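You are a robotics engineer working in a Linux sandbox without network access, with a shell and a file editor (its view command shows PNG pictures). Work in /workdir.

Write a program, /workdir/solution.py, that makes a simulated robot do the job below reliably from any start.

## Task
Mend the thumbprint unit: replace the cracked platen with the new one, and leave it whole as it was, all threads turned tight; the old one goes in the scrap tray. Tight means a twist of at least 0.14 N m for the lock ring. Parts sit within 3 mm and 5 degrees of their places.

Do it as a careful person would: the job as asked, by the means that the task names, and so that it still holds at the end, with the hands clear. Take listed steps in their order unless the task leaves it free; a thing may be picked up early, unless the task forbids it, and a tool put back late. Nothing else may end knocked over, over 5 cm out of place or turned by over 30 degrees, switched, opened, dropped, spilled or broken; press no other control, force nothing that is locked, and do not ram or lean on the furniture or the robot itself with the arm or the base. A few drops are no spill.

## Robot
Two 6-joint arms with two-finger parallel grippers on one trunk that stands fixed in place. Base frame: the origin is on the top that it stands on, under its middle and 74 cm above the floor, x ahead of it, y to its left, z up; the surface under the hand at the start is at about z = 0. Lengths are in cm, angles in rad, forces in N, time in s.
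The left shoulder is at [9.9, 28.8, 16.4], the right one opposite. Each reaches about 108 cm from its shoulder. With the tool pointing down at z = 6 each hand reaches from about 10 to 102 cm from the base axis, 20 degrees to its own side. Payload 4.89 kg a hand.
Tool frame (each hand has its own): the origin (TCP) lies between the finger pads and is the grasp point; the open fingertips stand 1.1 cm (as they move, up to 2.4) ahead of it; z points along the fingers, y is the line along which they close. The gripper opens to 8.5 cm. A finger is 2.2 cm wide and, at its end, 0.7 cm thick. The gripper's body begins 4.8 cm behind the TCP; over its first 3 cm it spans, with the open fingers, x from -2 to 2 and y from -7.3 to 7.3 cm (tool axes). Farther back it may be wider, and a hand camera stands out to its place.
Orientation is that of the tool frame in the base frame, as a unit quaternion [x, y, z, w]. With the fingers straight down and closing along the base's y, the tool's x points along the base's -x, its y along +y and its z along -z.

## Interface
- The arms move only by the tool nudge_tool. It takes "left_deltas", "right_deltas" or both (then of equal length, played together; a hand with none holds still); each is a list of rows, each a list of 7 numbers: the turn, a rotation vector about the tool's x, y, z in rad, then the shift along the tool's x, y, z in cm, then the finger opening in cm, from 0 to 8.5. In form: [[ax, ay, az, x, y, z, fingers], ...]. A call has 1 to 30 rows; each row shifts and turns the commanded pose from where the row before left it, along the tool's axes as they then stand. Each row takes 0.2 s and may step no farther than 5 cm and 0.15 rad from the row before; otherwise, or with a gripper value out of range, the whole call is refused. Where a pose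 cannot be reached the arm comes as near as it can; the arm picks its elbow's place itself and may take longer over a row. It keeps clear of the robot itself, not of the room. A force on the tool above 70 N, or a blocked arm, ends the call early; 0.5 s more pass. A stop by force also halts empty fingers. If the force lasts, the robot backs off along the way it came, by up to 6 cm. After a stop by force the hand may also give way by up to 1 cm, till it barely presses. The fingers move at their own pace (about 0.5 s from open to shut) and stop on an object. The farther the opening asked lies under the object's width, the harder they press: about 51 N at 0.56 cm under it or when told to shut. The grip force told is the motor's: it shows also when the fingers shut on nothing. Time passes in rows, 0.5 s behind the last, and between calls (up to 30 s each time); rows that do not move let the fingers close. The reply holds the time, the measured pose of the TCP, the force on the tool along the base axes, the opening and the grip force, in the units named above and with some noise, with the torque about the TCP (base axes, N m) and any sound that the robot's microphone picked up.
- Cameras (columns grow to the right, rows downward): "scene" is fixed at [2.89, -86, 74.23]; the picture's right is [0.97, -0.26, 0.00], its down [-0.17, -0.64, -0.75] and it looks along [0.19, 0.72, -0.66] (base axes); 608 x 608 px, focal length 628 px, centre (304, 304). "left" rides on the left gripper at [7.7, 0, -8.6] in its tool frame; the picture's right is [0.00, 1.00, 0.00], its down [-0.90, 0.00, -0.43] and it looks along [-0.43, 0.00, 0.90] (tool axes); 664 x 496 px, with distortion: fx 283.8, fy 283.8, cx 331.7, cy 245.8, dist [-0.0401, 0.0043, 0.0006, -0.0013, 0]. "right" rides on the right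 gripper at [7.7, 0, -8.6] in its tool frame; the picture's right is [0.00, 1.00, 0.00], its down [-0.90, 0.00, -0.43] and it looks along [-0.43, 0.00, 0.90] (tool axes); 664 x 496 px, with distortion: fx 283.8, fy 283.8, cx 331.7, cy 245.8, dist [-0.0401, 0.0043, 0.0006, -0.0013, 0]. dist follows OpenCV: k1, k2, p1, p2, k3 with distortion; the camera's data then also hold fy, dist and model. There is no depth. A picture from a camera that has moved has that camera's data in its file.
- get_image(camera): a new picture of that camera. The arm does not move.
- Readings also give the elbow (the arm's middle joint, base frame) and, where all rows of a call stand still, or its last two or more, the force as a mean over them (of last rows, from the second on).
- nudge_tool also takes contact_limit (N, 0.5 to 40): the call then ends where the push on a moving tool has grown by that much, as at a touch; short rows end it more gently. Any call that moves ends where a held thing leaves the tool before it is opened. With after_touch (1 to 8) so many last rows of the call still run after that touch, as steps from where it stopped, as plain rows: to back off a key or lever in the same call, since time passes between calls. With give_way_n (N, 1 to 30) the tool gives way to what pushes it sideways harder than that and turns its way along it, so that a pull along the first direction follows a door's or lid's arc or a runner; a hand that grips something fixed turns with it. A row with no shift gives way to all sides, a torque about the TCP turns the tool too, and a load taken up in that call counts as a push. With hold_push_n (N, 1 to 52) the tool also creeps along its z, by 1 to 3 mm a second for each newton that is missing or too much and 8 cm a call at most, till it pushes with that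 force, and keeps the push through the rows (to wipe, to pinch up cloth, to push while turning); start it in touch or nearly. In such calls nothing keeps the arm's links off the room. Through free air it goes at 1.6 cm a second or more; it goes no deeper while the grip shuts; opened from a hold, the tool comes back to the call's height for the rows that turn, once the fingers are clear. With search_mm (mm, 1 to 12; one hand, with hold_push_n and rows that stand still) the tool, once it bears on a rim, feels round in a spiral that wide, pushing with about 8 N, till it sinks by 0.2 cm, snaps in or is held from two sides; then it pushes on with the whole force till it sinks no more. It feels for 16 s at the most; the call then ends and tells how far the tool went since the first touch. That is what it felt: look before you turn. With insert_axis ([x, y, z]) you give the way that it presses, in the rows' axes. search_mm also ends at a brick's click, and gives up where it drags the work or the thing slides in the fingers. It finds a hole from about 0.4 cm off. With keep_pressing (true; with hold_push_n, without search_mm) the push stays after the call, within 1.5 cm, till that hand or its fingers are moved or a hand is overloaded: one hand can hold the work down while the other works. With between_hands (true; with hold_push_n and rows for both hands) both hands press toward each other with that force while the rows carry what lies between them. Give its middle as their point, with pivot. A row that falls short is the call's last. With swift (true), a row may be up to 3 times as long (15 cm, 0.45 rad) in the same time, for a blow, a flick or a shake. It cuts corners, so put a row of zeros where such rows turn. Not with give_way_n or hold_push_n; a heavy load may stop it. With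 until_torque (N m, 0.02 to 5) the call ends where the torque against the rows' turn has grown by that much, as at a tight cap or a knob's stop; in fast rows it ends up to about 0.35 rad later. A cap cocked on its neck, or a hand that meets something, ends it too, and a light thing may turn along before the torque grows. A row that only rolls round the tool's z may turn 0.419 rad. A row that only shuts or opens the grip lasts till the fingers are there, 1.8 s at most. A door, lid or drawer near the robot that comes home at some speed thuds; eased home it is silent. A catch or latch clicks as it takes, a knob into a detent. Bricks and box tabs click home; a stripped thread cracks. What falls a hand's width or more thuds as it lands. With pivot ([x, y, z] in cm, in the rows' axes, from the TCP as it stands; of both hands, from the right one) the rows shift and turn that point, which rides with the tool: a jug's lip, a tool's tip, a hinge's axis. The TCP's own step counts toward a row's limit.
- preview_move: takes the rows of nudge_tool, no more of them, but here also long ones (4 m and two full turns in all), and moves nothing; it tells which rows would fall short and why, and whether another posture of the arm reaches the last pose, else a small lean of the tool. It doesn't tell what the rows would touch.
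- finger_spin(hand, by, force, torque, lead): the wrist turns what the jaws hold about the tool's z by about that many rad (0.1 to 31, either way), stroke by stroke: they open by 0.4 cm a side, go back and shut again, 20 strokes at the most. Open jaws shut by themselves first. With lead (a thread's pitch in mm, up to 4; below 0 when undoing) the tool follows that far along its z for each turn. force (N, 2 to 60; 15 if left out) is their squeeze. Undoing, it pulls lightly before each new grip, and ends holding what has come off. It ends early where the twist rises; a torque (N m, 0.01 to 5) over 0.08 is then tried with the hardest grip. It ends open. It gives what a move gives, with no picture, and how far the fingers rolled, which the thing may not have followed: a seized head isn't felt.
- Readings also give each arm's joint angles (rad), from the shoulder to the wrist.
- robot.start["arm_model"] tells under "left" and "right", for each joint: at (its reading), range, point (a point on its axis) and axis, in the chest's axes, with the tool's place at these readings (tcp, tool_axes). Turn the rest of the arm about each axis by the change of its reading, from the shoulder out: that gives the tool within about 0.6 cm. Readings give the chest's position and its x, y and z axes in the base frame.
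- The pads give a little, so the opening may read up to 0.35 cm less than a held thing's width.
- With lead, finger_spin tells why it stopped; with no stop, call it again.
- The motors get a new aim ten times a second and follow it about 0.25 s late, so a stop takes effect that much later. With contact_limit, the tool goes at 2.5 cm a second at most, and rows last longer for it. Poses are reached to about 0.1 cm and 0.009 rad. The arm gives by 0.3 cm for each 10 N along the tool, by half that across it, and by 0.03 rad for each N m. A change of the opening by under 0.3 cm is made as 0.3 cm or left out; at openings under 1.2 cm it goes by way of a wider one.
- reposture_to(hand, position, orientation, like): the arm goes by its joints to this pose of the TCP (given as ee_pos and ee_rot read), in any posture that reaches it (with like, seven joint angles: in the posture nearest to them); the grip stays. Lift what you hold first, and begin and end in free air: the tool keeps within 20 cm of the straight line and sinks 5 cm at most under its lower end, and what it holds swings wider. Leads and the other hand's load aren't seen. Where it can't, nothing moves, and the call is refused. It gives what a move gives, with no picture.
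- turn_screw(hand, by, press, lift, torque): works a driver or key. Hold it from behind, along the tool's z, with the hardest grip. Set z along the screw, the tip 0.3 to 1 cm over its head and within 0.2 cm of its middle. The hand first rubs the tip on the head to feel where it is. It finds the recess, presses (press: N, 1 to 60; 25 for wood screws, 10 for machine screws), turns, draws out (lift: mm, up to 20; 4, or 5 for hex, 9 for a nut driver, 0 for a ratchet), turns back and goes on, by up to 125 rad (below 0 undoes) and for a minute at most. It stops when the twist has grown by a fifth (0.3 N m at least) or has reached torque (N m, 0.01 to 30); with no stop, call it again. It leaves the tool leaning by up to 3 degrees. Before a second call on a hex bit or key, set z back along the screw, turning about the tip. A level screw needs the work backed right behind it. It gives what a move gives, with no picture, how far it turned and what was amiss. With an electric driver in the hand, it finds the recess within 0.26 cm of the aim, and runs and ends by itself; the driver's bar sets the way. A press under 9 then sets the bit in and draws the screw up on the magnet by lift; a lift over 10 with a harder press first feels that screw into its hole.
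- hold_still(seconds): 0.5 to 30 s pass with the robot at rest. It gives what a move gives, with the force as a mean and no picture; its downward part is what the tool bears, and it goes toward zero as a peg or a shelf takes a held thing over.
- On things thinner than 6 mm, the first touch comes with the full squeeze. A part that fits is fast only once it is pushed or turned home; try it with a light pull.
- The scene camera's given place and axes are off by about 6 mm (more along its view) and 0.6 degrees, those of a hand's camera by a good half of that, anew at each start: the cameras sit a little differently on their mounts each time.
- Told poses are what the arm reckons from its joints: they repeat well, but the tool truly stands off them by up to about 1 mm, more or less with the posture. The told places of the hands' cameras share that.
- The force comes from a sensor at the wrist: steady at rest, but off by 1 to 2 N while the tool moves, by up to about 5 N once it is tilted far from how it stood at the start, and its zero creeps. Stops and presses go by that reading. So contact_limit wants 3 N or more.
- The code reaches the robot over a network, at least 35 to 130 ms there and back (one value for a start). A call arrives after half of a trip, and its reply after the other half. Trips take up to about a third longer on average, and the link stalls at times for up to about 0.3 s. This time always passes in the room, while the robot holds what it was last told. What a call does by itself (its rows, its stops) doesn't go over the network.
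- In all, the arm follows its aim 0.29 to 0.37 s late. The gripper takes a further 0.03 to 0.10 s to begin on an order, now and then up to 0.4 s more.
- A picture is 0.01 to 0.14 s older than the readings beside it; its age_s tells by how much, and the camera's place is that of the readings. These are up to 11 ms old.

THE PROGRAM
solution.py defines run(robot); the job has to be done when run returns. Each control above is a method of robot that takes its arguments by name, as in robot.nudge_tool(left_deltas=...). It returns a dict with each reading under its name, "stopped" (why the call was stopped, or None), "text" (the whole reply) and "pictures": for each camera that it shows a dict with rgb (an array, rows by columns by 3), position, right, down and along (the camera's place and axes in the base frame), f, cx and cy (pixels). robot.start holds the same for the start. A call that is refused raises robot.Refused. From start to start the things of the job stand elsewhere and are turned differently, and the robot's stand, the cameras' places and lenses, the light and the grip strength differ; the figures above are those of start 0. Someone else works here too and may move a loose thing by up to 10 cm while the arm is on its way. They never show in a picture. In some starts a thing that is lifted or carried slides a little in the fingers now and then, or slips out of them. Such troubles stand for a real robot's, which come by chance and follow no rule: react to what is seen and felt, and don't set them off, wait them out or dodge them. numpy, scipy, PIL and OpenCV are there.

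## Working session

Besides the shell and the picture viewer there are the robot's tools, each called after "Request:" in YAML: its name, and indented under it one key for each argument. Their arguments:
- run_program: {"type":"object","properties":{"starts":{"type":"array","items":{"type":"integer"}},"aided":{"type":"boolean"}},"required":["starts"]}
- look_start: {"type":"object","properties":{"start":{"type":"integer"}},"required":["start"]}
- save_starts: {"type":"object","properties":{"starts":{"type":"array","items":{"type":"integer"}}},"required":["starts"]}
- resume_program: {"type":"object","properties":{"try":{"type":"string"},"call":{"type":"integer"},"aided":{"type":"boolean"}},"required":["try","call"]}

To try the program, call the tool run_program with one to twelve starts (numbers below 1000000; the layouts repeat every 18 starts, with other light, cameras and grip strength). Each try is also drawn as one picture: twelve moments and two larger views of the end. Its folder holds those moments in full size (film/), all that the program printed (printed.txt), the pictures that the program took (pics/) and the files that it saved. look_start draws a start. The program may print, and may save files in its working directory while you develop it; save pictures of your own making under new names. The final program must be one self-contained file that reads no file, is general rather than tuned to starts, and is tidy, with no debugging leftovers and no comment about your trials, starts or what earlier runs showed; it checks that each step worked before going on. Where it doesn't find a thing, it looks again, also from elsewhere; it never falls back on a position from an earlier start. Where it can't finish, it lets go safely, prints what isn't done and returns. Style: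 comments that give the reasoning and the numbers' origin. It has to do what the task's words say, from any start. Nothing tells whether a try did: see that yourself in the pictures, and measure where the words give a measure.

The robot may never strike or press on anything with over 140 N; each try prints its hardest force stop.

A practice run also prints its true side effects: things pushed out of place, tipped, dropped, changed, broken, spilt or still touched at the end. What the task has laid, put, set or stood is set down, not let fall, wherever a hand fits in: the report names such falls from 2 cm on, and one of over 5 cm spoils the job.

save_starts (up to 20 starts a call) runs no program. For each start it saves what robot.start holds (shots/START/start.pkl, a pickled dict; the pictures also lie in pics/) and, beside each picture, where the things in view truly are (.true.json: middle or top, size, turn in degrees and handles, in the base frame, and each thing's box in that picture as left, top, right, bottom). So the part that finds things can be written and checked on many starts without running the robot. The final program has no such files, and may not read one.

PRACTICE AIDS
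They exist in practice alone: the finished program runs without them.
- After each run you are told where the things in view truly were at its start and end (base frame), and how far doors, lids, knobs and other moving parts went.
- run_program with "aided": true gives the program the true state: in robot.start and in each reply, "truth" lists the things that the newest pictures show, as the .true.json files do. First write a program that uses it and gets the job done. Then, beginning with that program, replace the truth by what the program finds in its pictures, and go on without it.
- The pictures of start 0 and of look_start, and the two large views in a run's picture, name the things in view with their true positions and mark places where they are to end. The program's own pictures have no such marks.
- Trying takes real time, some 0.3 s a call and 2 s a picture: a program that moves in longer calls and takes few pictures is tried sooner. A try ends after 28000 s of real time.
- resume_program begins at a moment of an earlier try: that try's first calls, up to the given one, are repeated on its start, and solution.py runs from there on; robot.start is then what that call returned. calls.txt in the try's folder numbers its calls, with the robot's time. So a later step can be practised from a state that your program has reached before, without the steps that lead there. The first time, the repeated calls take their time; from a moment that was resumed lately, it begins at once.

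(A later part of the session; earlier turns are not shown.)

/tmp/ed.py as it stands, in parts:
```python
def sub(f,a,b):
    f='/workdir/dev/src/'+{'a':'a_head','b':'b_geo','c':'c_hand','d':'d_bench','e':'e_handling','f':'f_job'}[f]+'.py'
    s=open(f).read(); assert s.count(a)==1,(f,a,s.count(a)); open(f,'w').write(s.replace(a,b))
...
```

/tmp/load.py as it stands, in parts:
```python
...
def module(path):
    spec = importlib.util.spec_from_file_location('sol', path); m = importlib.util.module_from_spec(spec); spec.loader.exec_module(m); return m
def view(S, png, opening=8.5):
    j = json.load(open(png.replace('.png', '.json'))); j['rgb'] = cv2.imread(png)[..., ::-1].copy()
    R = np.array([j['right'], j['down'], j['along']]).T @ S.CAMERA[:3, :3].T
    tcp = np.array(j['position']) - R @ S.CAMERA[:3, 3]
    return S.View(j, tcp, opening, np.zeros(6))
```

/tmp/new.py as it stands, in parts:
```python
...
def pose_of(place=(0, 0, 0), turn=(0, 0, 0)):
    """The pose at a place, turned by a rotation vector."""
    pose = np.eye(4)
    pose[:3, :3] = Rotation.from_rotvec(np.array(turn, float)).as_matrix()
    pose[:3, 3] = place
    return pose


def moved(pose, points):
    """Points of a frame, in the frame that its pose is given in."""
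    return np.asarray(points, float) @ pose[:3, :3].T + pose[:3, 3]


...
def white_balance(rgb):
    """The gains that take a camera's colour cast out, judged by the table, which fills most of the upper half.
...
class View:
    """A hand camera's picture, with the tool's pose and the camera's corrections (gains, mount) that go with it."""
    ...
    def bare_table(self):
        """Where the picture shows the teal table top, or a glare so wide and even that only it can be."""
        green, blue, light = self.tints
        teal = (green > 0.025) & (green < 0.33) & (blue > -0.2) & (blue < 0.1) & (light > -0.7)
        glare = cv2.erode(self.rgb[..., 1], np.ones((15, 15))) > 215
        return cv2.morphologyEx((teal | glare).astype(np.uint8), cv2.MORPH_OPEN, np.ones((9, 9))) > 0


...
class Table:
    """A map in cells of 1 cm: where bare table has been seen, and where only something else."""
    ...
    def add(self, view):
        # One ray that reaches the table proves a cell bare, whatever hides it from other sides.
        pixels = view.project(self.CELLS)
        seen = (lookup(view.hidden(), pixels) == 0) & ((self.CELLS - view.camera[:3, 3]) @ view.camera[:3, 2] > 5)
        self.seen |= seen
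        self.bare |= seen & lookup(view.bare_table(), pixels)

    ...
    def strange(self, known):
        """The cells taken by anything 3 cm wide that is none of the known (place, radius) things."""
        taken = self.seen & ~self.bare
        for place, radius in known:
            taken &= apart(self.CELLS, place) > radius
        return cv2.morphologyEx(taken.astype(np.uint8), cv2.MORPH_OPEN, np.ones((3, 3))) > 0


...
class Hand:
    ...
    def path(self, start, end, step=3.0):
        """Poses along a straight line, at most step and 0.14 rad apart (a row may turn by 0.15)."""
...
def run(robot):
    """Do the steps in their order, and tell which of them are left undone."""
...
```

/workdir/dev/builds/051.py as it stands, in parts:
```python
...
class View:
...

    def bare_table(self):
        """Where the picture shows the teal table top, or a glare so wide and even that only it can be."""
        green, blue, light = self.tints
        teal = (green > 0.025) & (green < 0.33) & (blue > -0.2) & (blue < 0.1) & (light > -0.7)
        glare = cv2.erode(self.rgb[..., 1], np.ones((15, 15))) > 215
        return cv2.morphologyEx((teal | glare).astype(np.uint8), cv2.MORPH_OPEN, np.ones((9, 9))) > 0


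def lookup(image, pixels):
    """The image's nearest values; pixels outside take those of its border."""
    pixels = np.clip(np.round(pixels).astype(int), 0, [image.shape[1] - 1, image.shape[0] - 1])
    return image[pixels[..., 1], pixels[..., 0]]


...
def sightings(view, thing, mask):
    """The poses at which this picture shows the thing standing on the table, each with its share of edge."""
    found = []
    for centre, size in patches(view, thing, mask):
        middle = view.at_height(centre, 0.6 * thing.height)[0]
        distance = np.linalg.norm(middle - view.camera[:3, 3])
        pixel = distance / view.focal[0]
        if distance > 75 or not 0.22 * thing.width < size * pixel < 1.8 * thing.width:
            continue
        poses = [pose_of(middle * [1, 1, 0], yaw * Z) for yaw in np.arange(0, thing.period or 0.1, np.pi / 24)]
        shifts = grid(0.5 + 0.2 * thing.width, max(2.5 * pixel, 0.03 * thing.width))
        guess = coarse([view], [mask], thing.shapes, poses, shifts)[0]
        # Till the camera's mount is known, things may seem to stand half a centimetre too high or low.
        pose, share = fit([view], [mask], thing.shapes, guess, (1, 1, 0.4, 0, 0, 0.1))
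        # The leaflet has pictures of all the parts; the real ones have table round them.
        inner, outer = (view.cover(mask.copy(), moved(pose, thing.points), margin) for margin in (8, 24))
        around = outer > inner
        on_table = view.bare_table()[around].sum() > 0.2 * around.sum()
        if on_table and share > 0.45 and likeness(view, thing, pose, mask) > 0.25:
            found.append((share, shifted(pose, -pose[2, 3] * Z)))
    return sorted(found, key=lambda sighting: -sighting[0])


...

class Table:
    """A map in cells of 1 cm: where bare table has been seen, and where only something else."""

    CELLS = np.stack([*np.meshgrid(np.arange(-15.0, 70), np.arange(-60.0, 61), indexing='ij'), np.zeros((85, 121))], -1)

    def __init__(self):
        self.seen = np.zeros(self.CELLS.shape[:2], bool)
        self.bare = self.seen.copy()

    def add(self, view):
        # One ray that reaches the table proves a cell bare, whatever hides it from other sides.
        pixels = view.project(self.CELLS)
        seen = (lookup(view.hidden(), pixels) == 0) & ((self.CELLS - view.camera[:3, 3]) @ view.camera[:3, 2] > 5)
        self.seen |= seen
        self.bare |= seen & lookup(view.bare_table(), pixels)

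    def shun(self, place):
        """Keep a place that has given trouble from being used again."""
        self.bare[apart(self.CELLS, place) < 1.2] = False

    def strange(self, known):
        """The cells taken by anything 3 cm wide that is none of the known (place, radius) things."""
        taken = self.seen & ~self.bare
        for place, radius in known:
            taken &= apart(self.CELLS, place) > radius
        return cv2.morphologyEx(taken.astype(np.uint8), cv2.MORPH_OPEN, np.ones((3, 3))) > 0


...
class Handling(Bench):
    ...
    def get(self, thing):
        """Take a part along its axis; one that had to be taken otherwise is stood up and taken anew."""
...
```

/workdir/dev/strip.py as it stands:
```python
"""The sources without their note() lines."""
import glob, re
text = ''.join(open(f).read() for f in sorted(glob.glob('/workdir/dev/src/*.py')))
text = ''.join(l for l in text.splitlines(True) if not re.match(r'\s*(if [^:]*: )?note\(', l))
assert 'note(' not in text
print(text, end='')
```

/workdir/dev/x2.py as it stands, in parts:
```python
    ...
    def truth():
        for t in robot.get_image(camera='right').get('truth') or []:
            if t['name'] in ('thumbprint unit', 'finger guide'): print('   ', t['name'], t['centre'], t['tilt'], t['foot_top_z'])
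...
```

```bash
cd /workdir && cat runs/051_start170/printed.txt | head; grep -n -E "STEP|TROUBLE|chose|set |STOP" runs/051_start170/log.txt | head -80; grep -n "v00[0-4]" runs/051_start170/log.txt; cat /tmp/load.py; cat /tmp/ed.py
```

```text
cameras {'left': (1.1, 0.93, 1.35, 1.0, 5.0), 'right': (0.92, 0.89, 1.25, 0.7, 0.0)}
Trouble: the seal did not come down on a free spot
Trouble: the seal is not where it was
The unit is mended.
time 919.9 calls 761 pics 77
1:   0.0 c0 STEP find the things
6:  20.6 c12 STEP measure the unit
7:  20.6 c13 chose 27 [17.46 -5.92 22.  ] 0.9 0.0
10:  23.9 c18 chose 27 [17.41 -5.82 13.  ] -1.39 0.0
12:  29.9 c23 chose 24 [17.41 -5.82 13.  ] 0.11 0.0
14:  34.2 c28 chose 27 [17.41 -5.82 13.  ] 1.71 0.0
16:  38.7 c33 chose 27 [17.41 -5.82 13.  ] 3.21 0.0
18:  42.9 c38 chose 27 [17.41 -5.82 19.  ] 3.21 0.0
20:  45.5 c42 chose 27 [17.41 -5.82 19.  ] 1.71 0.0
22:  49.7 c47 chose 24 [17.41 -5.82 19.  ] 0.11 0.0
24:  54.2 c52 chose 27 [17.41 -5.82 19.  ] -1.39 0.0
27:  58.4 c56 STEP take off the finger guide
28:  58.4 c57 chose 28 [17.4  -5.88  8.4 ] -1.27 0.0
37:  77.0 c71 chose 345 [ 25.   -20.99   3.4 ] -1.27 0.0
40:  87.6 c76 set finger guide [ 25.12 -20.99  -0.02] -0.03
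41:  90.4 c78 STEP undo the lock ring
42:  90.4 c79 chose 93 [17.39 -5.87  8.75] -1.27 0.0
79: 188.8 c153 chose 344 [  1.99 -14.01   3.19] 3.41 0.0
82: 199.4 c158 set lock ring [  2.04 -14.    -0.06] -0.06
83: 202.3 c160 STEP take the cracked platen out
84: 202.3 c161 chose 94 [17.36 -5.88  9.6 ] 3.44 0.0
91: 219.4 c176 chose 4 [28.  3. 17.] 1.57 0.79
95: 250.2 c192 STEP lay the cracked platen in the tray
96: 250.2 c193 chose 350 [39.   -9.96  2.33] 1.58 0.01
99: 257.0 c198 TROUBLE the seal did not come down on a free spot
100: 265.8 c203 chose 27 [17.34 -5.92 22.  ] 0.91 0.0
103: 270.1 c208 chose 345 [29.03  4.    2.33] 0.91 0.01
106: 281.1 c213 set seal [28.92  3.88  0.02] 0.01
107: 290.4 c219 chose 27 [26.54 19.   22.  ] -0.4 0.0
110: 295.7 c224 chose 405 [25.53 19.62  3.16] -0.39 0.0
111: 304.4 c226 set cracked platen [25.27 19.71  1.8 ] 0.41
112: 307.4 c229 chose 27 [26.73 19.12 22.  ] -0.39 0.0
115: 313.8 c234 STEP set the seal aside
116: 313.8 c234 STEP put in the new platen
117: 313.8 c235 chose 98 [32.46 -3.23  3.4 ] 0.0 0.0
124: 335.2 c250 chose 14 [17.35 -5.93  8.91] -0.1 0.0
141: 389.7 c302 STEP put in the seal
142: 389.7 c303 chose 101 [28.92  3.88  2.52] -0.28 0.0
145: 393.7 c307 TROUBLE the seal is not where it was
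146: 397.1 c309 chose 27 [17.35 -5.91 22.  ] 0.91 0.0
149: 401.1 c314 chose 27 [28.92  3.88 20.  ] -1.45 0.0
151: 406.9 c319 chose 27 [28.92  3.88 20.  ] 0.05 0.0
153: 411.1 c324 chose 27 [28.92  3.88 20.  ] 1.65 0.0
155: 415.6 c329 chose 27 [28.92  3.88 20.  ] 3.15 0.0
157: 419.8 c334 chose 27 [30.38 12.9  13.  ] -1.42 0.0
159: 429.3 c340 chose 27 [26.99  8.63 13.  ] 0.08 0.0
161: 433.6 c345 chose 27 [31.41  4.97 13.  ] 1.68 0.0
163: 438.0 c350 chose 27 [34.97  9.09 13.  ] 3.18 0.0
166: 442.3 c355 chose 101 [31.13  8.94  2.59] 1.59 0.0
173: 465.1 c370 chose 15 [17.31 -6.03  9.89] 1.38 0.0
190: 530.1 c431 STEP put in the lock ring
191: 530.1 c432 chose 84 [  2.04 -14.     3.15] 1.37 0.0
198: 551.8 c448 chose 14 [17.34 -5.9   8.78] 1.08 0.0
266: 801.8 c657 STEP put in the finger guide
267: 801.8 c658 chose 20 [ 25.12 -20.99   3.4 ] -1.28 0.0
274: 821.5 c672 chose 4 [17.26 -5.92  8.44] -1.28 0.0
292: 910.6 c756    STOP stopped in row 6 (right hand): the held thing left the tool; the commanded pose is now the measured one
2:   8.4 c5   v000 l [32.   15.96 34.04] -0.0 unit17.4,-5.8,0.0/y-73 plat32.5,-3.1,0.0 ring17.4,-5.8,5.6 guid17.4,-5.8,5.0/y-73 old17.4,-5.8,5.5 tray27.0,19.0,0.0
3:   8.4 c6   v001 r [ 32.01 -16.    34.06] -0.0 unit17.4,-5.8,0.0/y-73 plat32.5,-3.1,0.0 ring17.4,-5.8,5.6 guid17.4,-5.8,5.0/y-73 old17.4,-5.8,5.5 tray27.0,19.0,0.0
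4:  14.8 c9   v002 l [20.09 16.04 33.95] 0.0 unit17.4,-5.8,0.0/y-73 plat32.5,-3.1,0.0 ring17.4,-5.8,5.6 guid17.4,-5.8,5.0/y-73 old17.4,-5.8,5.5 tray27.0,19.0,0.0
5:  14.8 c10   v003 r [ 19.94 -16.02  33.96] -0.0 unit17.4,-5.8,0.0/y-73 plat32.5,-3.1,0.0 ring17.4,-5.8,5.6 guid17.4,-5.8,5.0/y-73 old17.4,-5.8,5.5 tray27.0,19.0,0.0
8:  23.9 c17   v004 r [17.4  -5.96 22.02] 0.9 unit17.4,-5.8,0.0/y-73 plat32.5,-3.1,0.0 ring17.4,-5.8,5.6 guid17.4,-5.8,5.0/y-73 old17.4,-5.8,5.5 tray27.0,19.0,0.0
import json, cv2, numpy as np, importlib.util, sys
def module(path):
    spec = importlib.util.spec_from_file_location('sol', path); m = importlib.util.module_from_spec(spec); spec.loader.exec_module(m); return m
def view(S, png, opening=8.5):
    j = json.load(open(png.replace('.png', '.json'))); j['rgb'] = cv2.imread(png)[..., ::-1].copy()
    R = np.array([j['right'], j['down'], j['along']]).T @ S.CAMERA[:3, :3].T
    tcp = np.array(j['position']) - R @ S.CAMERA[:3, 3]
    return S.View(j, tcp, opening, np.zeros(6))
def sub(f,a,b):
    f='/workdir/dev/src/'+{'a':'a_head','b':'b_geo','c':'c_hand','d':'d_bench','e':'e_handling','f':'f_job'}[f]+'.py'
    s=open(f).read(); assert s.count(a)==1,(f,a,s.count(a)); open(f,'w').write(s.replace(a,b))
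def between(f,a,b,new):
    f='/workdir/dev/src/'+{'a':'a_head','b':'b_geo','c':'c_hand','d':'d_bench','e':'e_handling','f':'f_job'}[f]+'.py'
    s=open(f).read(); assert s.count(a)==1,(f,a,s.count(a)); i=s.index(a); j=s.index(b,i) if b else len(s); open(f,'w').write(s[:i]+new+s[j:])
def doc(f,head,text):
    indent=' '*(len(head)-len(head.lstrip())+4)
    sub(f,head+'\n',head+'\n'+indent+'"""'+text+'"""\n')
```

```bash
cd /workdir && ls runs/051_start170 | head -20; ls runs/051_start170/film; cat /tmp/cmp.py | head -50
```

```text
calls.txt
cov.txt
film
film.png
log.txt
pics
printed.txt
solution.py
v000.pkl
v001.pkl
v002.pkl
v003.pkl
v004.pkl
v005.pkl
v006.pkl
v007.pkl
v008.pkl
v009.pkl
v010.pkl
v011.pkl
00_0s.png
01_42s.png
02_77s.png
03_105s.png
04_154s.png
05_215s.png
06_307s.png
07_427s.png
08_584s.png
09_684s.png
10_800s.png
11_920s.png
import sys; sys.path.insert(0,'/tmp')
import os; os.environ['OMP_NUM_THREADS']='1'; os.environ['OPENBLAS_NUM_THREADS']='1'
from load import *
import glob, pickle
from multiprocessing import Pool
cv2.setNumThreads(1)
O, N = module('/workdir/dev/final_050.py'), module('/tmp/new.py')
def one(d):
    res = []
    for side in ('left', 'right'):
        fs = sorted(glob.glob(f'{d}/pics/*_{side}.png'))[1:4]
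        gains = []
        for f in fs:
            j = json.load(open(f.replace('.png', '.json'))); j['rgb'] = cv2.imread(f)[..., ::-1].copy()
            if j['position'][2] < 28: continue
            R = np.array([j['right'], j['down'], j['along']]).T @ O.CAMERA[:3, :3].T
            tcp = np.array(j['position']) - R @ O.CAMERA[:3, 3]
            gains.append(N.white_balance(j['rgb']))
            row = []
            for S, v in ((O, O.View(j, tcp, 8.5, np.zeros(6))), (N, N.View(j, tcp, 8.5, np.median(gains, 0), np.zeros(6)))):
                m = v.hidden(); r = [v.bare_table()[:250].mean()]
                for t in (S.WHOLE, S.TRAY, S.NEW):
                    s = S.sightings(v, t, m)
                    r += [len(s), S.likeness(v, t, s[0][1], m) if s else np.nan]
                row.append(r)
            res.append((f, gains[-1], row))
    return res
if __name__ == '__main__':
    ds = {}
    for d in sorted(glob.glob('/workdir/runs/*_start*')):
        if int(d.split('/')[-1][:3]) >= 31 and len(glob.glob(d + '/pics/*.png')) > 12: ds[int(d.split('start')[1])] = d
    with Pool() as p: out = sum(p.map(one, list(ds.values())), [])
    pickle.dump(out, open('/tmp/cmp.pkl', 'wb'))
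    a = np.array([r[2] for r in out], float); print(len(ds), 'starts', a.shape)
    for k, name in enumerate(('old', 'new')):
        print(name, 'bare pct', np.percentile(a[:, k, 0], [0, 1, 5, 50]).round(2))
        for i, t in enumerate(('unit', 'tray', 'new')):
            print('  ', t, 'found', (a[:, k, 1 + 2 * i] > 0).sum(), 'multi', (a[:, k, 1 + 2 * i] > 1).sum(), 'like', np.nanpercentile(a[:, k, 2 + 2 * i], [0, 1, 5, 50]).round(2))
    for f, g, row in out:
        if any(row[0][i] != row[1][i] for i in (1, 3, 5)): print(f[14:], g.round(2), np.round(row, 2).tolist())
```

```bash
cd /workdir && cat > /tmp/bare.py <<'EOF'
import sys; sys.path.insert(0,'/tmp')
from load import *
import pickle
S = module('/workdir/solution.py') if False else None
import subprocess
subprocess.run('python3 dev/strip.py > /tmp/new.py', shell=True, cwd='/workdir')
S = module('/tmp/new.py')
def load(run, n):
    views, gains = [], {'left': [], 'right': []}
    for k in range(n):
        p = pickle.load(open(f'/workdir/runs/{run}/v{k:03d}.pkl', 'rb'))
        p['rgb'] = cv2.imdecode(p['rgb'], 1)
        gains[p['cam']].append(S.white_balance(p['rgb']))
        views.append(S.View(p, np.array(p['reply'][p['cam'] + '_ee_pos']), p['reply'][p['cam'] + '_finger_gap'], np.median(gains[p['cam']], 0), p['mount']))
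    return views
if __name__ == '__main__':
    vs = load(sys.argv[1], 4)
    rows = []
    for v in vs:
        rgb = np.clip(v.rgb, 0, 255).astype(np.uint8)
        b = v.bare_table(); o = rgb.copy(); o[b] = (o[b] * 0.5 + [127, 0, 127]).astype(np.uint8)
        rows.append(np.hstack([rgb, o])[:330])
    cv2.imwrite('/tmp/o.png', np.vstack(rows)[..., ::-1])
EOF
python3 /tmp/bare.py 051_start170
```

```text
(no output)
```

View /tmp/o.png

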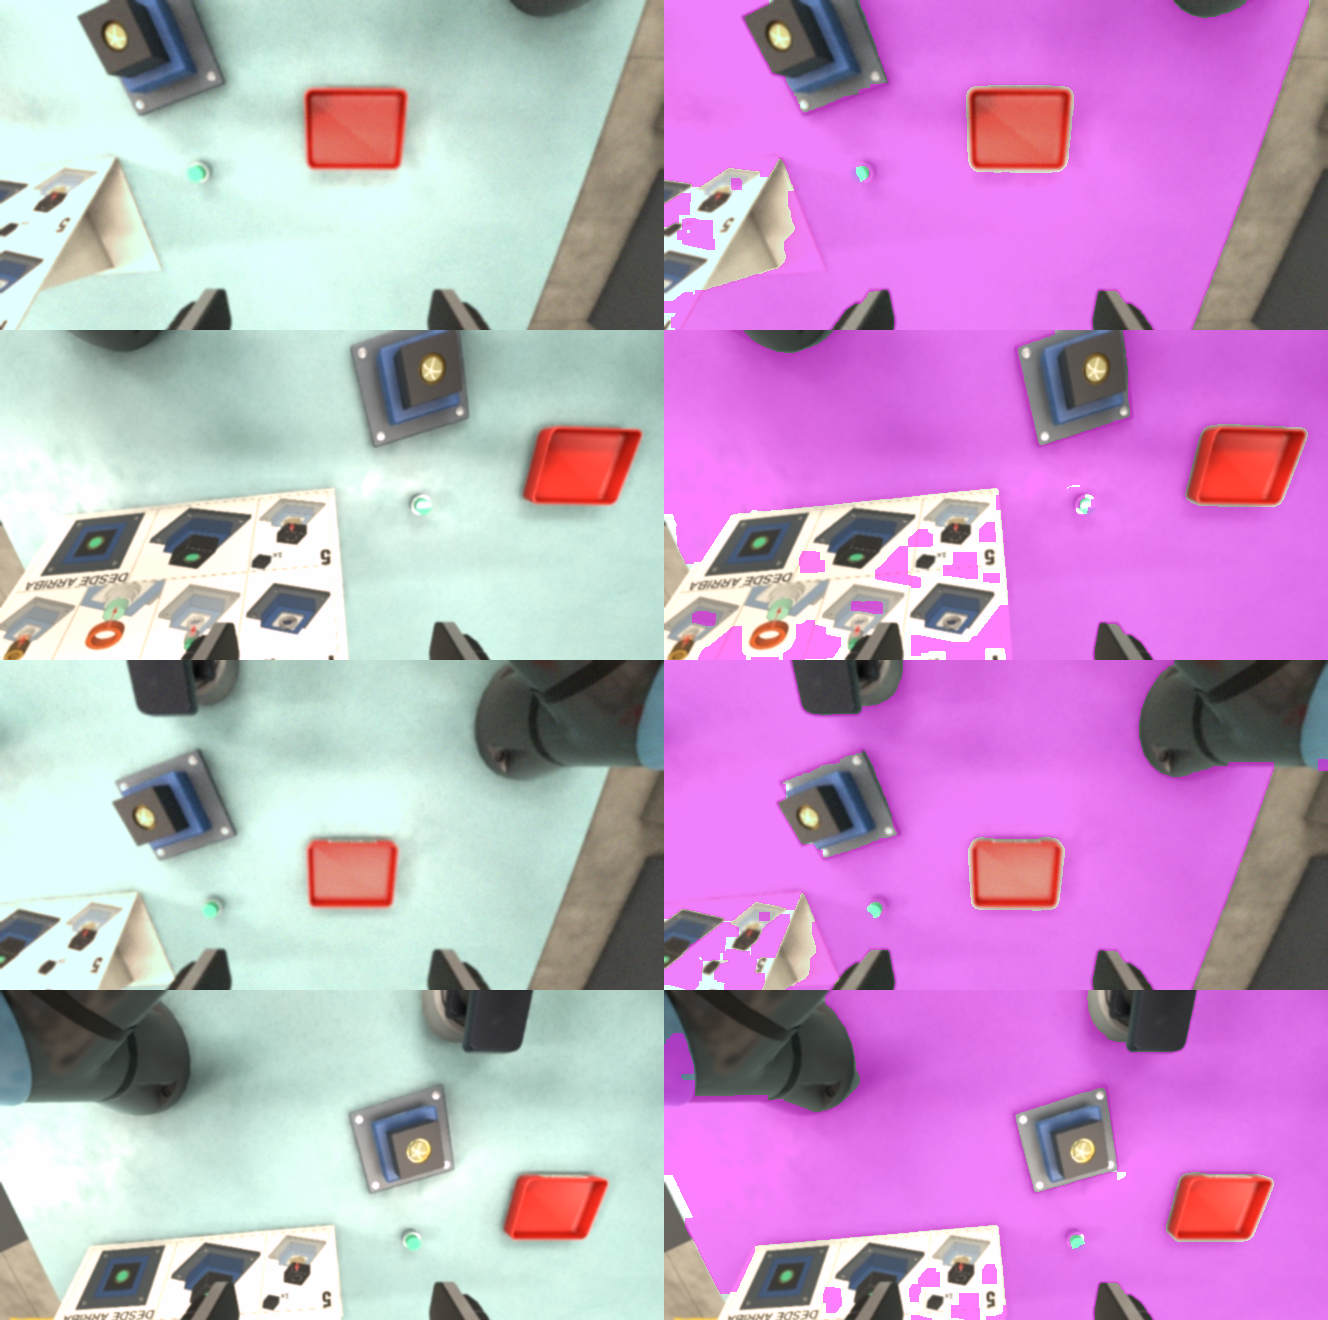

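```bash
cd /workdir && python3 - <<'EOF'
import pickle, glob, json
p = pickle.load(open('runs/051_start170/v001.pkl','rb'))
for t in p['truth'] or []: print(t)
print(sorted(set(d.split('/')[1][:3] for d in glob.glob('runs/*/v011.pkl'))))
import os
for d in sorted(glob.glob('runs/0[3-5]*'))[-100:]: print(d[5:], end=' ')
EOF
ls shots | head -50; ls shots/0 shots/0/pics; nproc
```

```text
{'name': 'thumbprint unit', 'centre': [17.4, -5.8, 3.2], 'size': [13.0, 12.0, 6.3], 'yaw': -73.0, 'tilt': 0, 'foot_top_z': [0.0, 6.3]}
{'name': 'platen', 'centre': [32.5, -3.1, 1.6], 'size': [2.8, 2.8, 3.2], 'yaw': -110.0, 'tilt': 0, 'foot_top_z': [0.0, 3.2]}
{'name': 'lock ring', 'centre': [17.4, -5.8, 7.0], 'size': [4.4, 4.4, 2.8], 'yaw': -73.0, 'tilt': 0, 'foot_top_z': [5.6, 8.4]}
{'name': 'finger guide', 'centre': [17.4, -5.8, 6.9], 'size': [5.5, 5.5, 3.8], 'yaw': -73.0, 'tilt': 0, 'foot_top_z': [5.0, 8.9]}
{'name': 'cracked platen', 'centre': [17.4, -5.8, 7.1], 'size': [2.8, 2.8, 3.2], 'yaw': -73.0, 'tilt': 0, 'foot_top_z': [5.5, 8.7]}
{'name': 'scrap tray', 'top': [27.0, 19.0, 0.4], 'size': [12.0, 9.0], 'yaw': -90.0}
{'name': 'scrap tray', 'centre': [27.0, 19.0, 1.4], 'size': [13.0, 10.0, 2.8], 'yaw': -90.0, 'tilt': 0, 'foot_top_z': [0.0, 2.8]}
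{'name': 'leaflet', 'centre': [41.8, -35.8, 13.3], 'size': [42.0, 19.3, 26.5], 'yaw': -85.0, 'tilt': 0, 'foot_top_z': [0.0, 26.5]}
['017', '022', '027', '031', '032', '033', '034', '035', '036', '038', '048', '049', '051']
034_start130 034_start131 034_start132 034_start133 034_start134 034_start135 035_start124 035_start136 035_start137 035_start138 035_start139 035_start140 035_start141 035_start142 035_start143 035_start144 035_start145 035_start146 036_start147 036_start148 036_start149 036_start150 036_start151 036_start152 036_start153 036_start154 036_start155 036_start156 036_start157 036_start158 037_start201 037_start202 037_start203 037_start204 037_start205 037_start206 037_start207 037_start208 037_start209 037_start210 037_start211 037_start212 038_start210 039_start210 040_start210 041_start210 042_start210 043_start210 044_start210 045_start210 046_start210 047_start210 048_start10 048_start103 048_start116 048_start118 048_start124 048_start129 048_start144 048_start150 048_start154 048_start155 048_start210 048_start9 049_start10 049_start116 049_start118 049_start129 049_start144 049_start160 049_start161 049_start162 049_start163 049_start164 049_start165 049_start9 050_start213 050_start214 050_start215 050_start216 050_start217 050_start218 050_start219 050_start220 050_start221 050_start222 050_start223 050_start224 051_start166 051_start167 051_start168 051_start169 051_start170 051_start171 051_start172 051_start173 051_start174 051_start175 051_start176 051_start177 0
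1
10
11
12
13
14
15
16
17
2
3
4
5
6
7
8
9
shots/0:
pics
start.pkl

shots/0/pics:
000_left.json
000_left.png
000_left.true.json
000_right.json
000_right.png
000_right.true.json
000_scene.json
000_scene.png
000_scene.true.json
2
```

```bash
cd /workdir && cat > /tmp/leaf.py <<'EOF'
import sys; sys.path.insert(0,'/tmp')
import os; os.environ['OMP_NUM_THREADS']='1'; os.environ['OPENBLAS_NUM_THREADS']='1'
from load import *
import pickle, glob, subprocess
from multiprocessing import Pool
cv2.setNumThreads(1)
subprocess.run('python3 dev/strip.py > /tmp/new.py', shell=True, cwd='/workdir')
S = module('/tmp/new.py')
def one(d):
    log = open(d + '/log.txt').read().split('STEP take off')[0]
    first, second = log.split('STEP measure the unit')
    n1 = first.count('   v0'); n2 = n1 + second.count('   v0')
    use = list(range(n1)) + list(range(n2 - 8, n2))
    T = S.Table(); gains = {'left': [], 'right': []}; truth = {}; lv = {'left': [], 'right': []}
    for k in range(n2):
        p = pickle.load(open(f'{d}/v{k:03d}.pkl', 'rb')); p['rgb'] = cv2.imdecode(p['rgb'], 1)
        for t in p['truth'] or []:
            if 'centre' in t: truth.setdefault(t['name'], t)
        gains[p['cam']].append(S.white_balance(p['rgb'])); lv[p['cam']].append(np.median(p['rgb'][:250, :, 1]))
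        if k in use:
            T.add(S.View(p, np.array(p['reply'][p['cam'] + '_ee_pos']), p['reply'][p['cam'] + '_finger_gap'], np.median(gains[p['cam']], 0), p['mount']))
    if 'leaflet' not in truth: return d, None
    def inside(t, m):
        P = S.pose_of((*t['centre'][:2], 0), np.radians(t['yaw']) * S.Z)
        q = S.moved(np.linalg.inv(P), T.CELLS)
        return (abs(q[..., 0]) < t['size'][0] / 2 + m) & (abs(q[..., 1]) < t['size'][1] / 2 + m)
    L = inside(truth['leaflet'], -1)
    known = [(np.r_[t['centre'][:2], 0], np.hypot(*t['size'][:2]) / 2 + 2) for n, t in truth.items() if n != 'leaflet']
    known += [(np.array([9.9, s * 28.8, 0]), 13) for s in (-1, 1)] + [(-2 * S.X, 10)]
    st = T.strange(known)
    room = cv2.distanceTransform(T.bare.astype(np.uint8), cv2.DIST_L2, 5)
    dl = cv2.distanceTransform((~inside(truth['leaflet'], 0)).astype(np.uint8), cv2.DIST_L2, 5)
    fx = cv2.distanceTransform((~st).astype(np.uint8), cv2.DIST_L2, 5)
    ok = (np.minimum(room, fx - 3) >= 4.5)
    img = np.zeros((*L.shape, 3), np.uint8); img[T.seen] = 90; img[T.bare] = (140, 200, 140); img[st] = (0, 0, 220); img[ok] = (255, 255, 255)
    edge = inside(truth['leaflet'], 0.5) & ~inside(truth['leaflet'], -0.5); img[edge] = (255, 0, 0)
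    cv2.putText(img, d.split('/')[-1].replace('_start', ':'), (2, 10), 0, 0.35, (0, 255, 255))
    return d, (np.median(lv['left']), np.median(lv['right']), (T.bare & L).sum() / L.sum(), (st & L).sum() / L.sum(), dl[ok].min(), ok.sum()), img
if __name__ == '__main__':
    ds = [d for pat in sys.argv[1:] for d in sorted(glob.glob(f'/workdir/runs/{pat}')) if os.path.exists(d + '/v012.pkl')]
    with Pool(2) as p: out = [o for o in p.map(one, ds) if o[1]]
    for d, r, _ in out: print(d[14:], ' '.join(f'{x:.2f}' if x < 10 else f'{x:.0f}' for x in r))
    ims = [o[2] for o in out]; ims += [ims[0] * 0] * (-len(ims) % 6)
    cv2.imwrite('/tmp/o.png', cv2.resize(np.vstack([np.hstack(ims[k:k + 6]) for k in range(0, len(ims), 6)]), None, fx=2, fy=2, interpolation=0))
EOF
time python3 /tmp/leaf.py '035_*' '036_*' '049_start16*' '051_*'
```

```text
035_start124 138 136 0.03 0.93 7.00 4117
035_start137 146 157 0.06 0.92 7.00 3640
035_start138 161 152 0.02 0.98 6.39 3499
035_start139 136 126 0.01 0.99 6.59 4120
035_start140 162 170 0.03 0.96 5.79 3400
035_start141 146 150 0.02 0.98 6.39 4039
035_start142 141 174 0.06 0.87 5.00 3763
035_start143 160 140 0.00 0.99 7.20 4282
035_start144 158 164 0.02 0.98 6.20 3951
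035_start145 138 143 0.03 0.96 7.00 3771
035_start146 156 133 0.06 0.93 6.20 2953
036_start147 152 144 0.06 0.93 6.59 3354
036_start148 210 175 0.28 0.67 4.20 3917
036_start149 140 154 0.01 0.98 6.39 4259
036_start150 141 163 0.02 0.97 6.59 3074
036_start151 156 157 0.10 0.87 3.60 3020
036_start152 176 187 0.06 0.90 3.60 3144
036_start153 185 177 0.05 0.94 6.00 3659
036_start155 154 131 0.02 0.96 7.00 3627
036_start156 158 145 0.01 0.99 6.39 3533
036_start157 144 150 0.02 0.98 7.00 3915
036_start158 162 168 0.02 0.98 5.79 3408
049_start160 194 190 0.07 0.87 6.00 4225
049_start161 150 162 0.00 0.99 7.00 4262
049_start162 183 168 0.01 0.99 6.59 3830
049_start163 150 133 0.02 0.98 7.00 3436
049_start164 152 157 0.04 0.96 7.00 2803
049_start165 144 145 0.06 0.92 6.39 3492
051_start166 96 106 0.01 0.99 6.39 3986
051_start167 152 143 0.00 1.00 6.39 4327
051_start168 84 201 0.14 0.83 5.79 3028
051_start169 94 203 0.29 0.65 4.39 2934
051_start170 222 223 0.57 0.31 0.00 3378
051_start171 107 131 0.01 0.99 7.00 3465
051_start173 186 104 0.10 0.88 8.00 3929
051_start174 90 179 0.20 0.72 5.79 3436
051_start175 182 97 0.02 0.98 7.59 3783
051_start176 162 141 0.02 0.97 6.59 3283
051_start177 214 148 0.48 0.41 2.00 4187
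real	0m7.958s
user	0m11.976s
sys	0m0.482s
```

View /tmp/o.png

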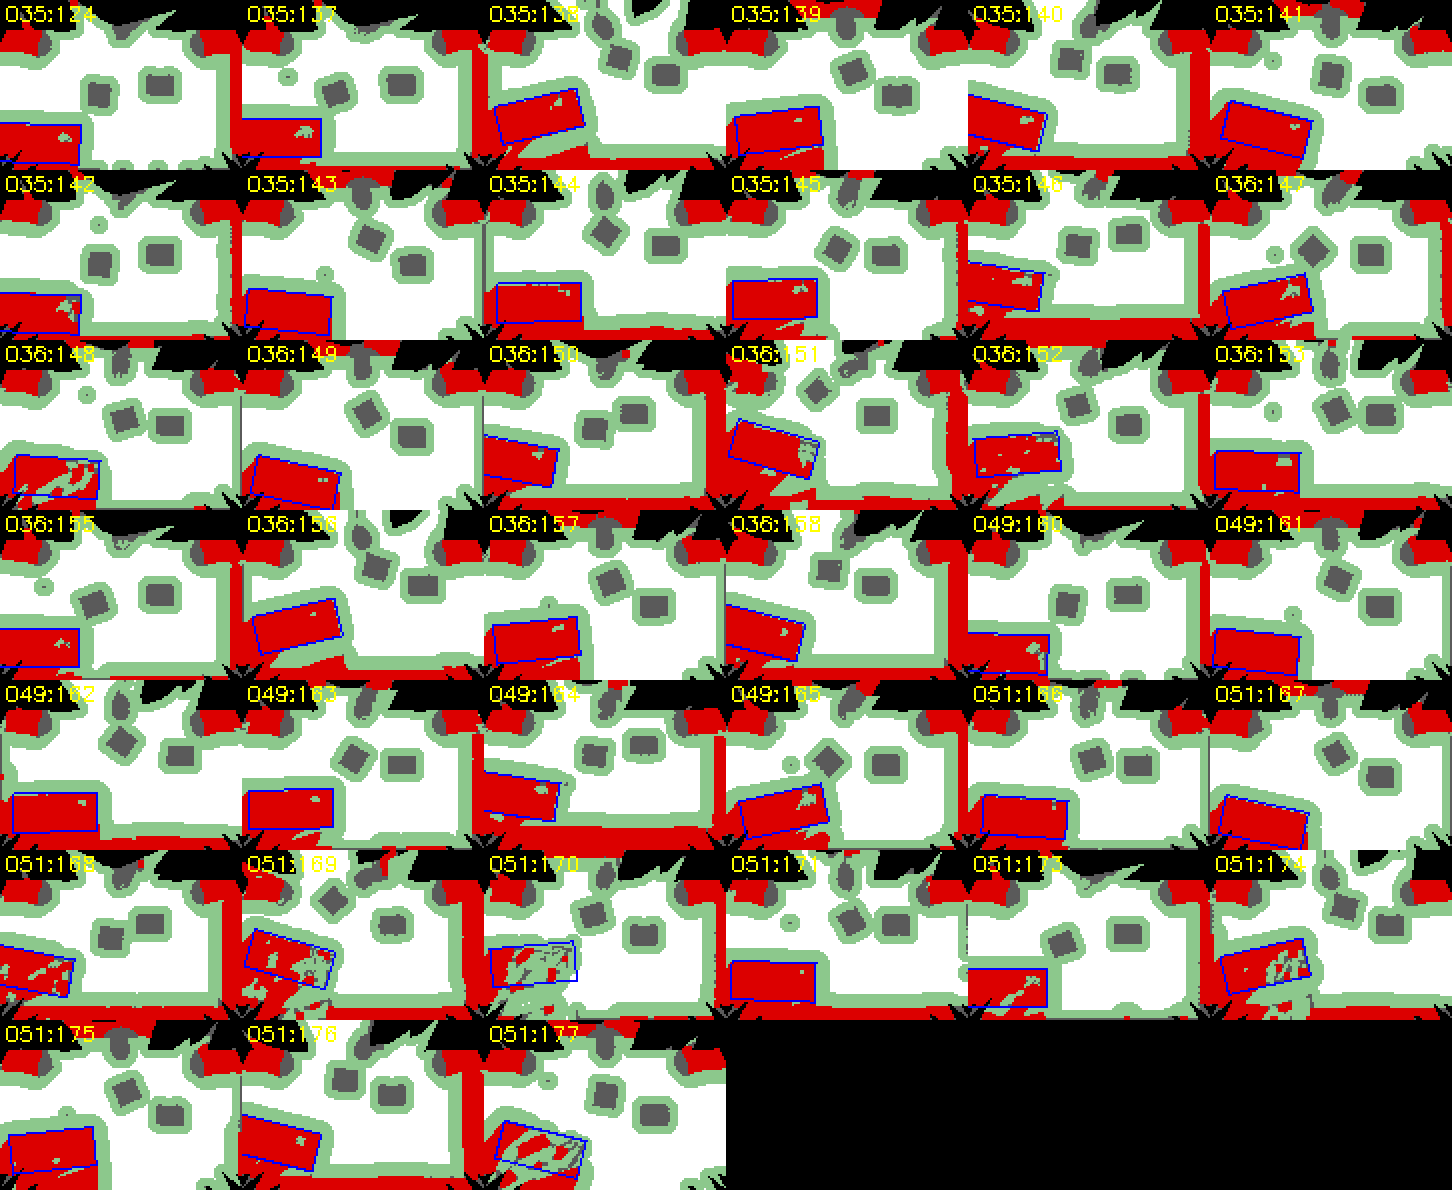

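```bash
cd /workdir && cp -r dev/src dev/old/src_051 && python3 - <<'EOF'
import sys; sys.path.insert(0,'/tmp')
from ed import *
sub('b', '''    def bare_table(self):
        """Where the picture shows the teal table top, or a glare so wide and even that only it can be."""
''', '''    def bare_table(self, width):
        """Where the picture shows the teal table top or a glare on it, in patches at least so wide (px)."""
''')
sub('b', "cv2.MORPH_OPEN, np.ones((9, 9))) > 0", "cv2.MORPH_OPEN, np.ones((width, width))) > 0")
sub('b', "view.bare_table()[around]", "view.bare_table(9)[around]")
sub('b', "lookup(view.bare_table(), pixels)", "lookup(view.bare_table(WIDE), pixels)")
sub('b', "class Table:", "WIDE = int(__import__('os').environ.get('WIDE', 9))\nclass Table:")
EOF
for w in 21 35 51; do echo W $w; WIDE=$w python3 /tmp/leaf.py '035_*' '036_*' '049_start16*' '051_*' | awk '{a+=$4; if ($4>0.05 || $6<6) print; n+=$7} END {print a/NR, n/NR}'; cp /tmp/o.png /tmp/o$w.png; done
```

```text
W 21
035_start140 162 170 0.00 1.00 5.79 3400
036_start148 210 175 0.11 0.89 6.59 3841
036_start151 156 157 0.03 0.95 3.60 2994
036_start158 162 168 0.00 1.00 5.79 3408
051_start169 94 203 0.06 0.93 6.39 2854
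051_start170 222 223 0.30 0.67 1.40 3255
051_start177 214 148 0.25 0.74 4.00 4080
0.0220513 3625.03
W 35
035_start140 162 170 0.00 1.00 5.79 3398
036_start158 162 168 0.00 1.00 5.79 3408
051_start170 222 223 0.10 0.89 1.40 3222
051_start177 214 148 0.04 0.96 4.00 4049
0.00384615 3606.51
W 51
035_start140 162 170 0.00 1.00 5.79 3385
036_start158 162 168 0.00 1.00 5.79 3396
051_start170 222 223 0.08 0.92 1.40 3146
051_start177 214 148 0.03 0.97 5.00 4008
0.00307692 3574.41
```

View /tmp/o35.png

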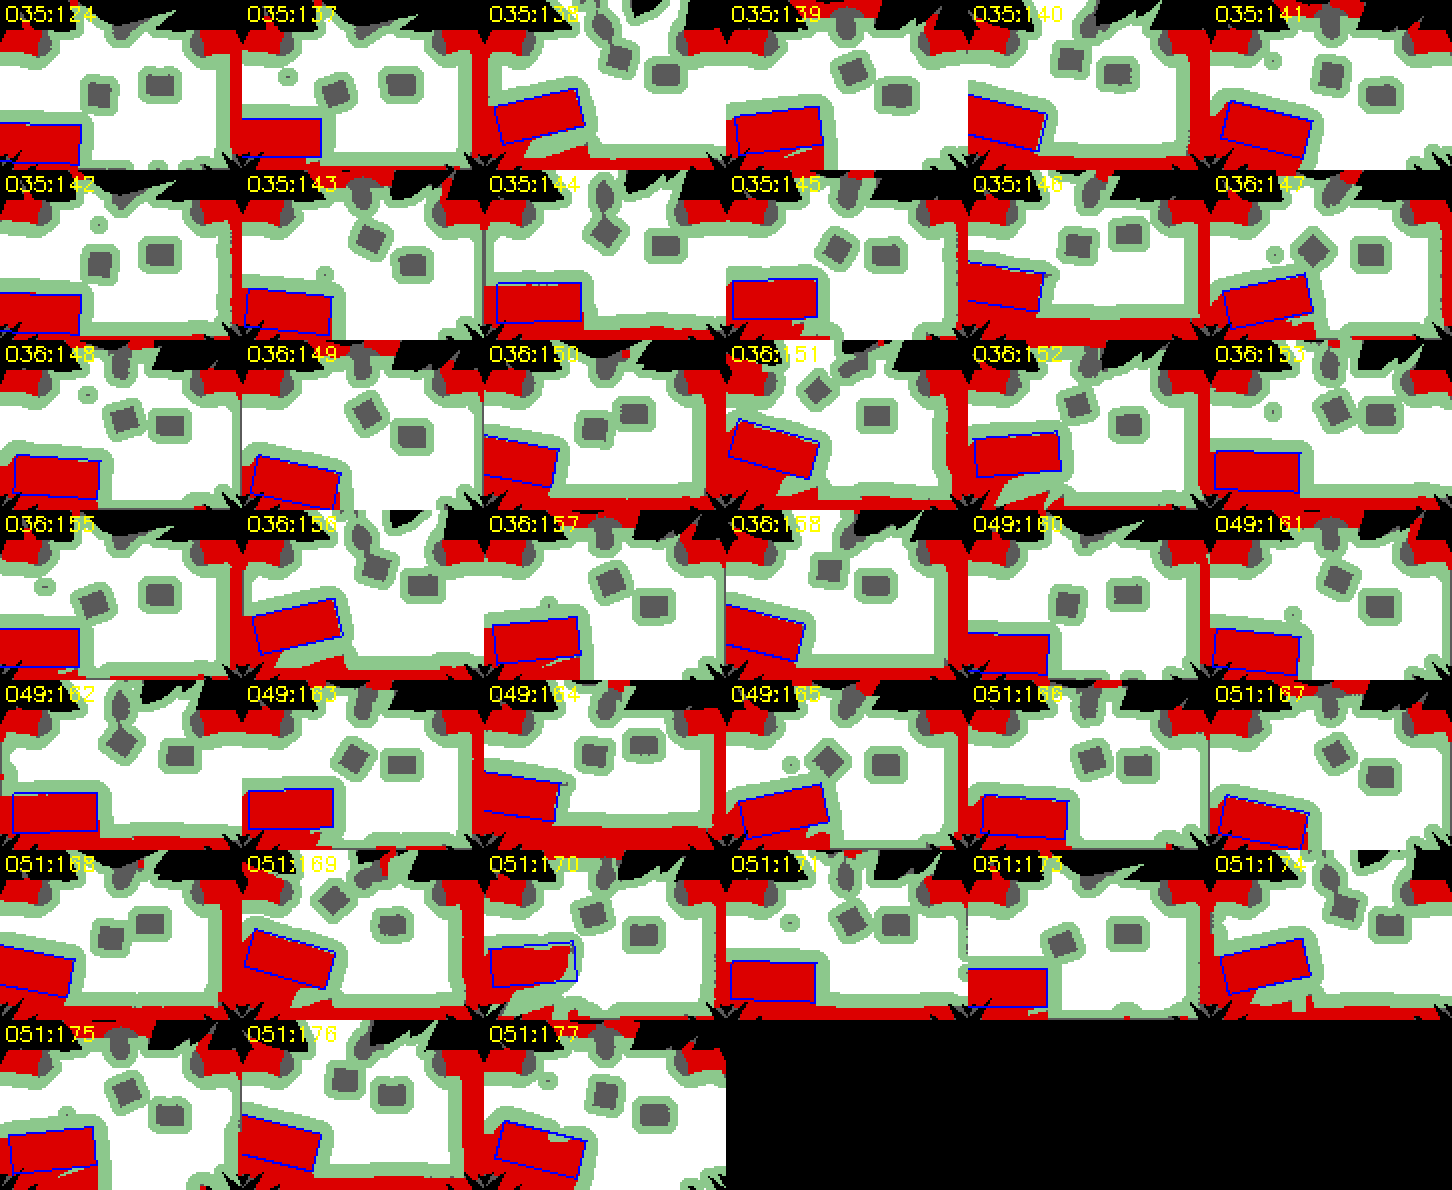

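```bash
cd /workdir && sed 's/use = list(range(n1)) + list(range(n2 - 8, n2))/use = list(range(n1))/' /tmp/leaf.py > /tmp/leaf1.py && WIDE=35 python3 /tmp/leaf1.py '035_*' '036_*' '049_start16*' '051_*' | awk '{a+=$4; n+=$7} END {print a/NR, n/NR}'
```

```text
0.00307692 3373.82
```

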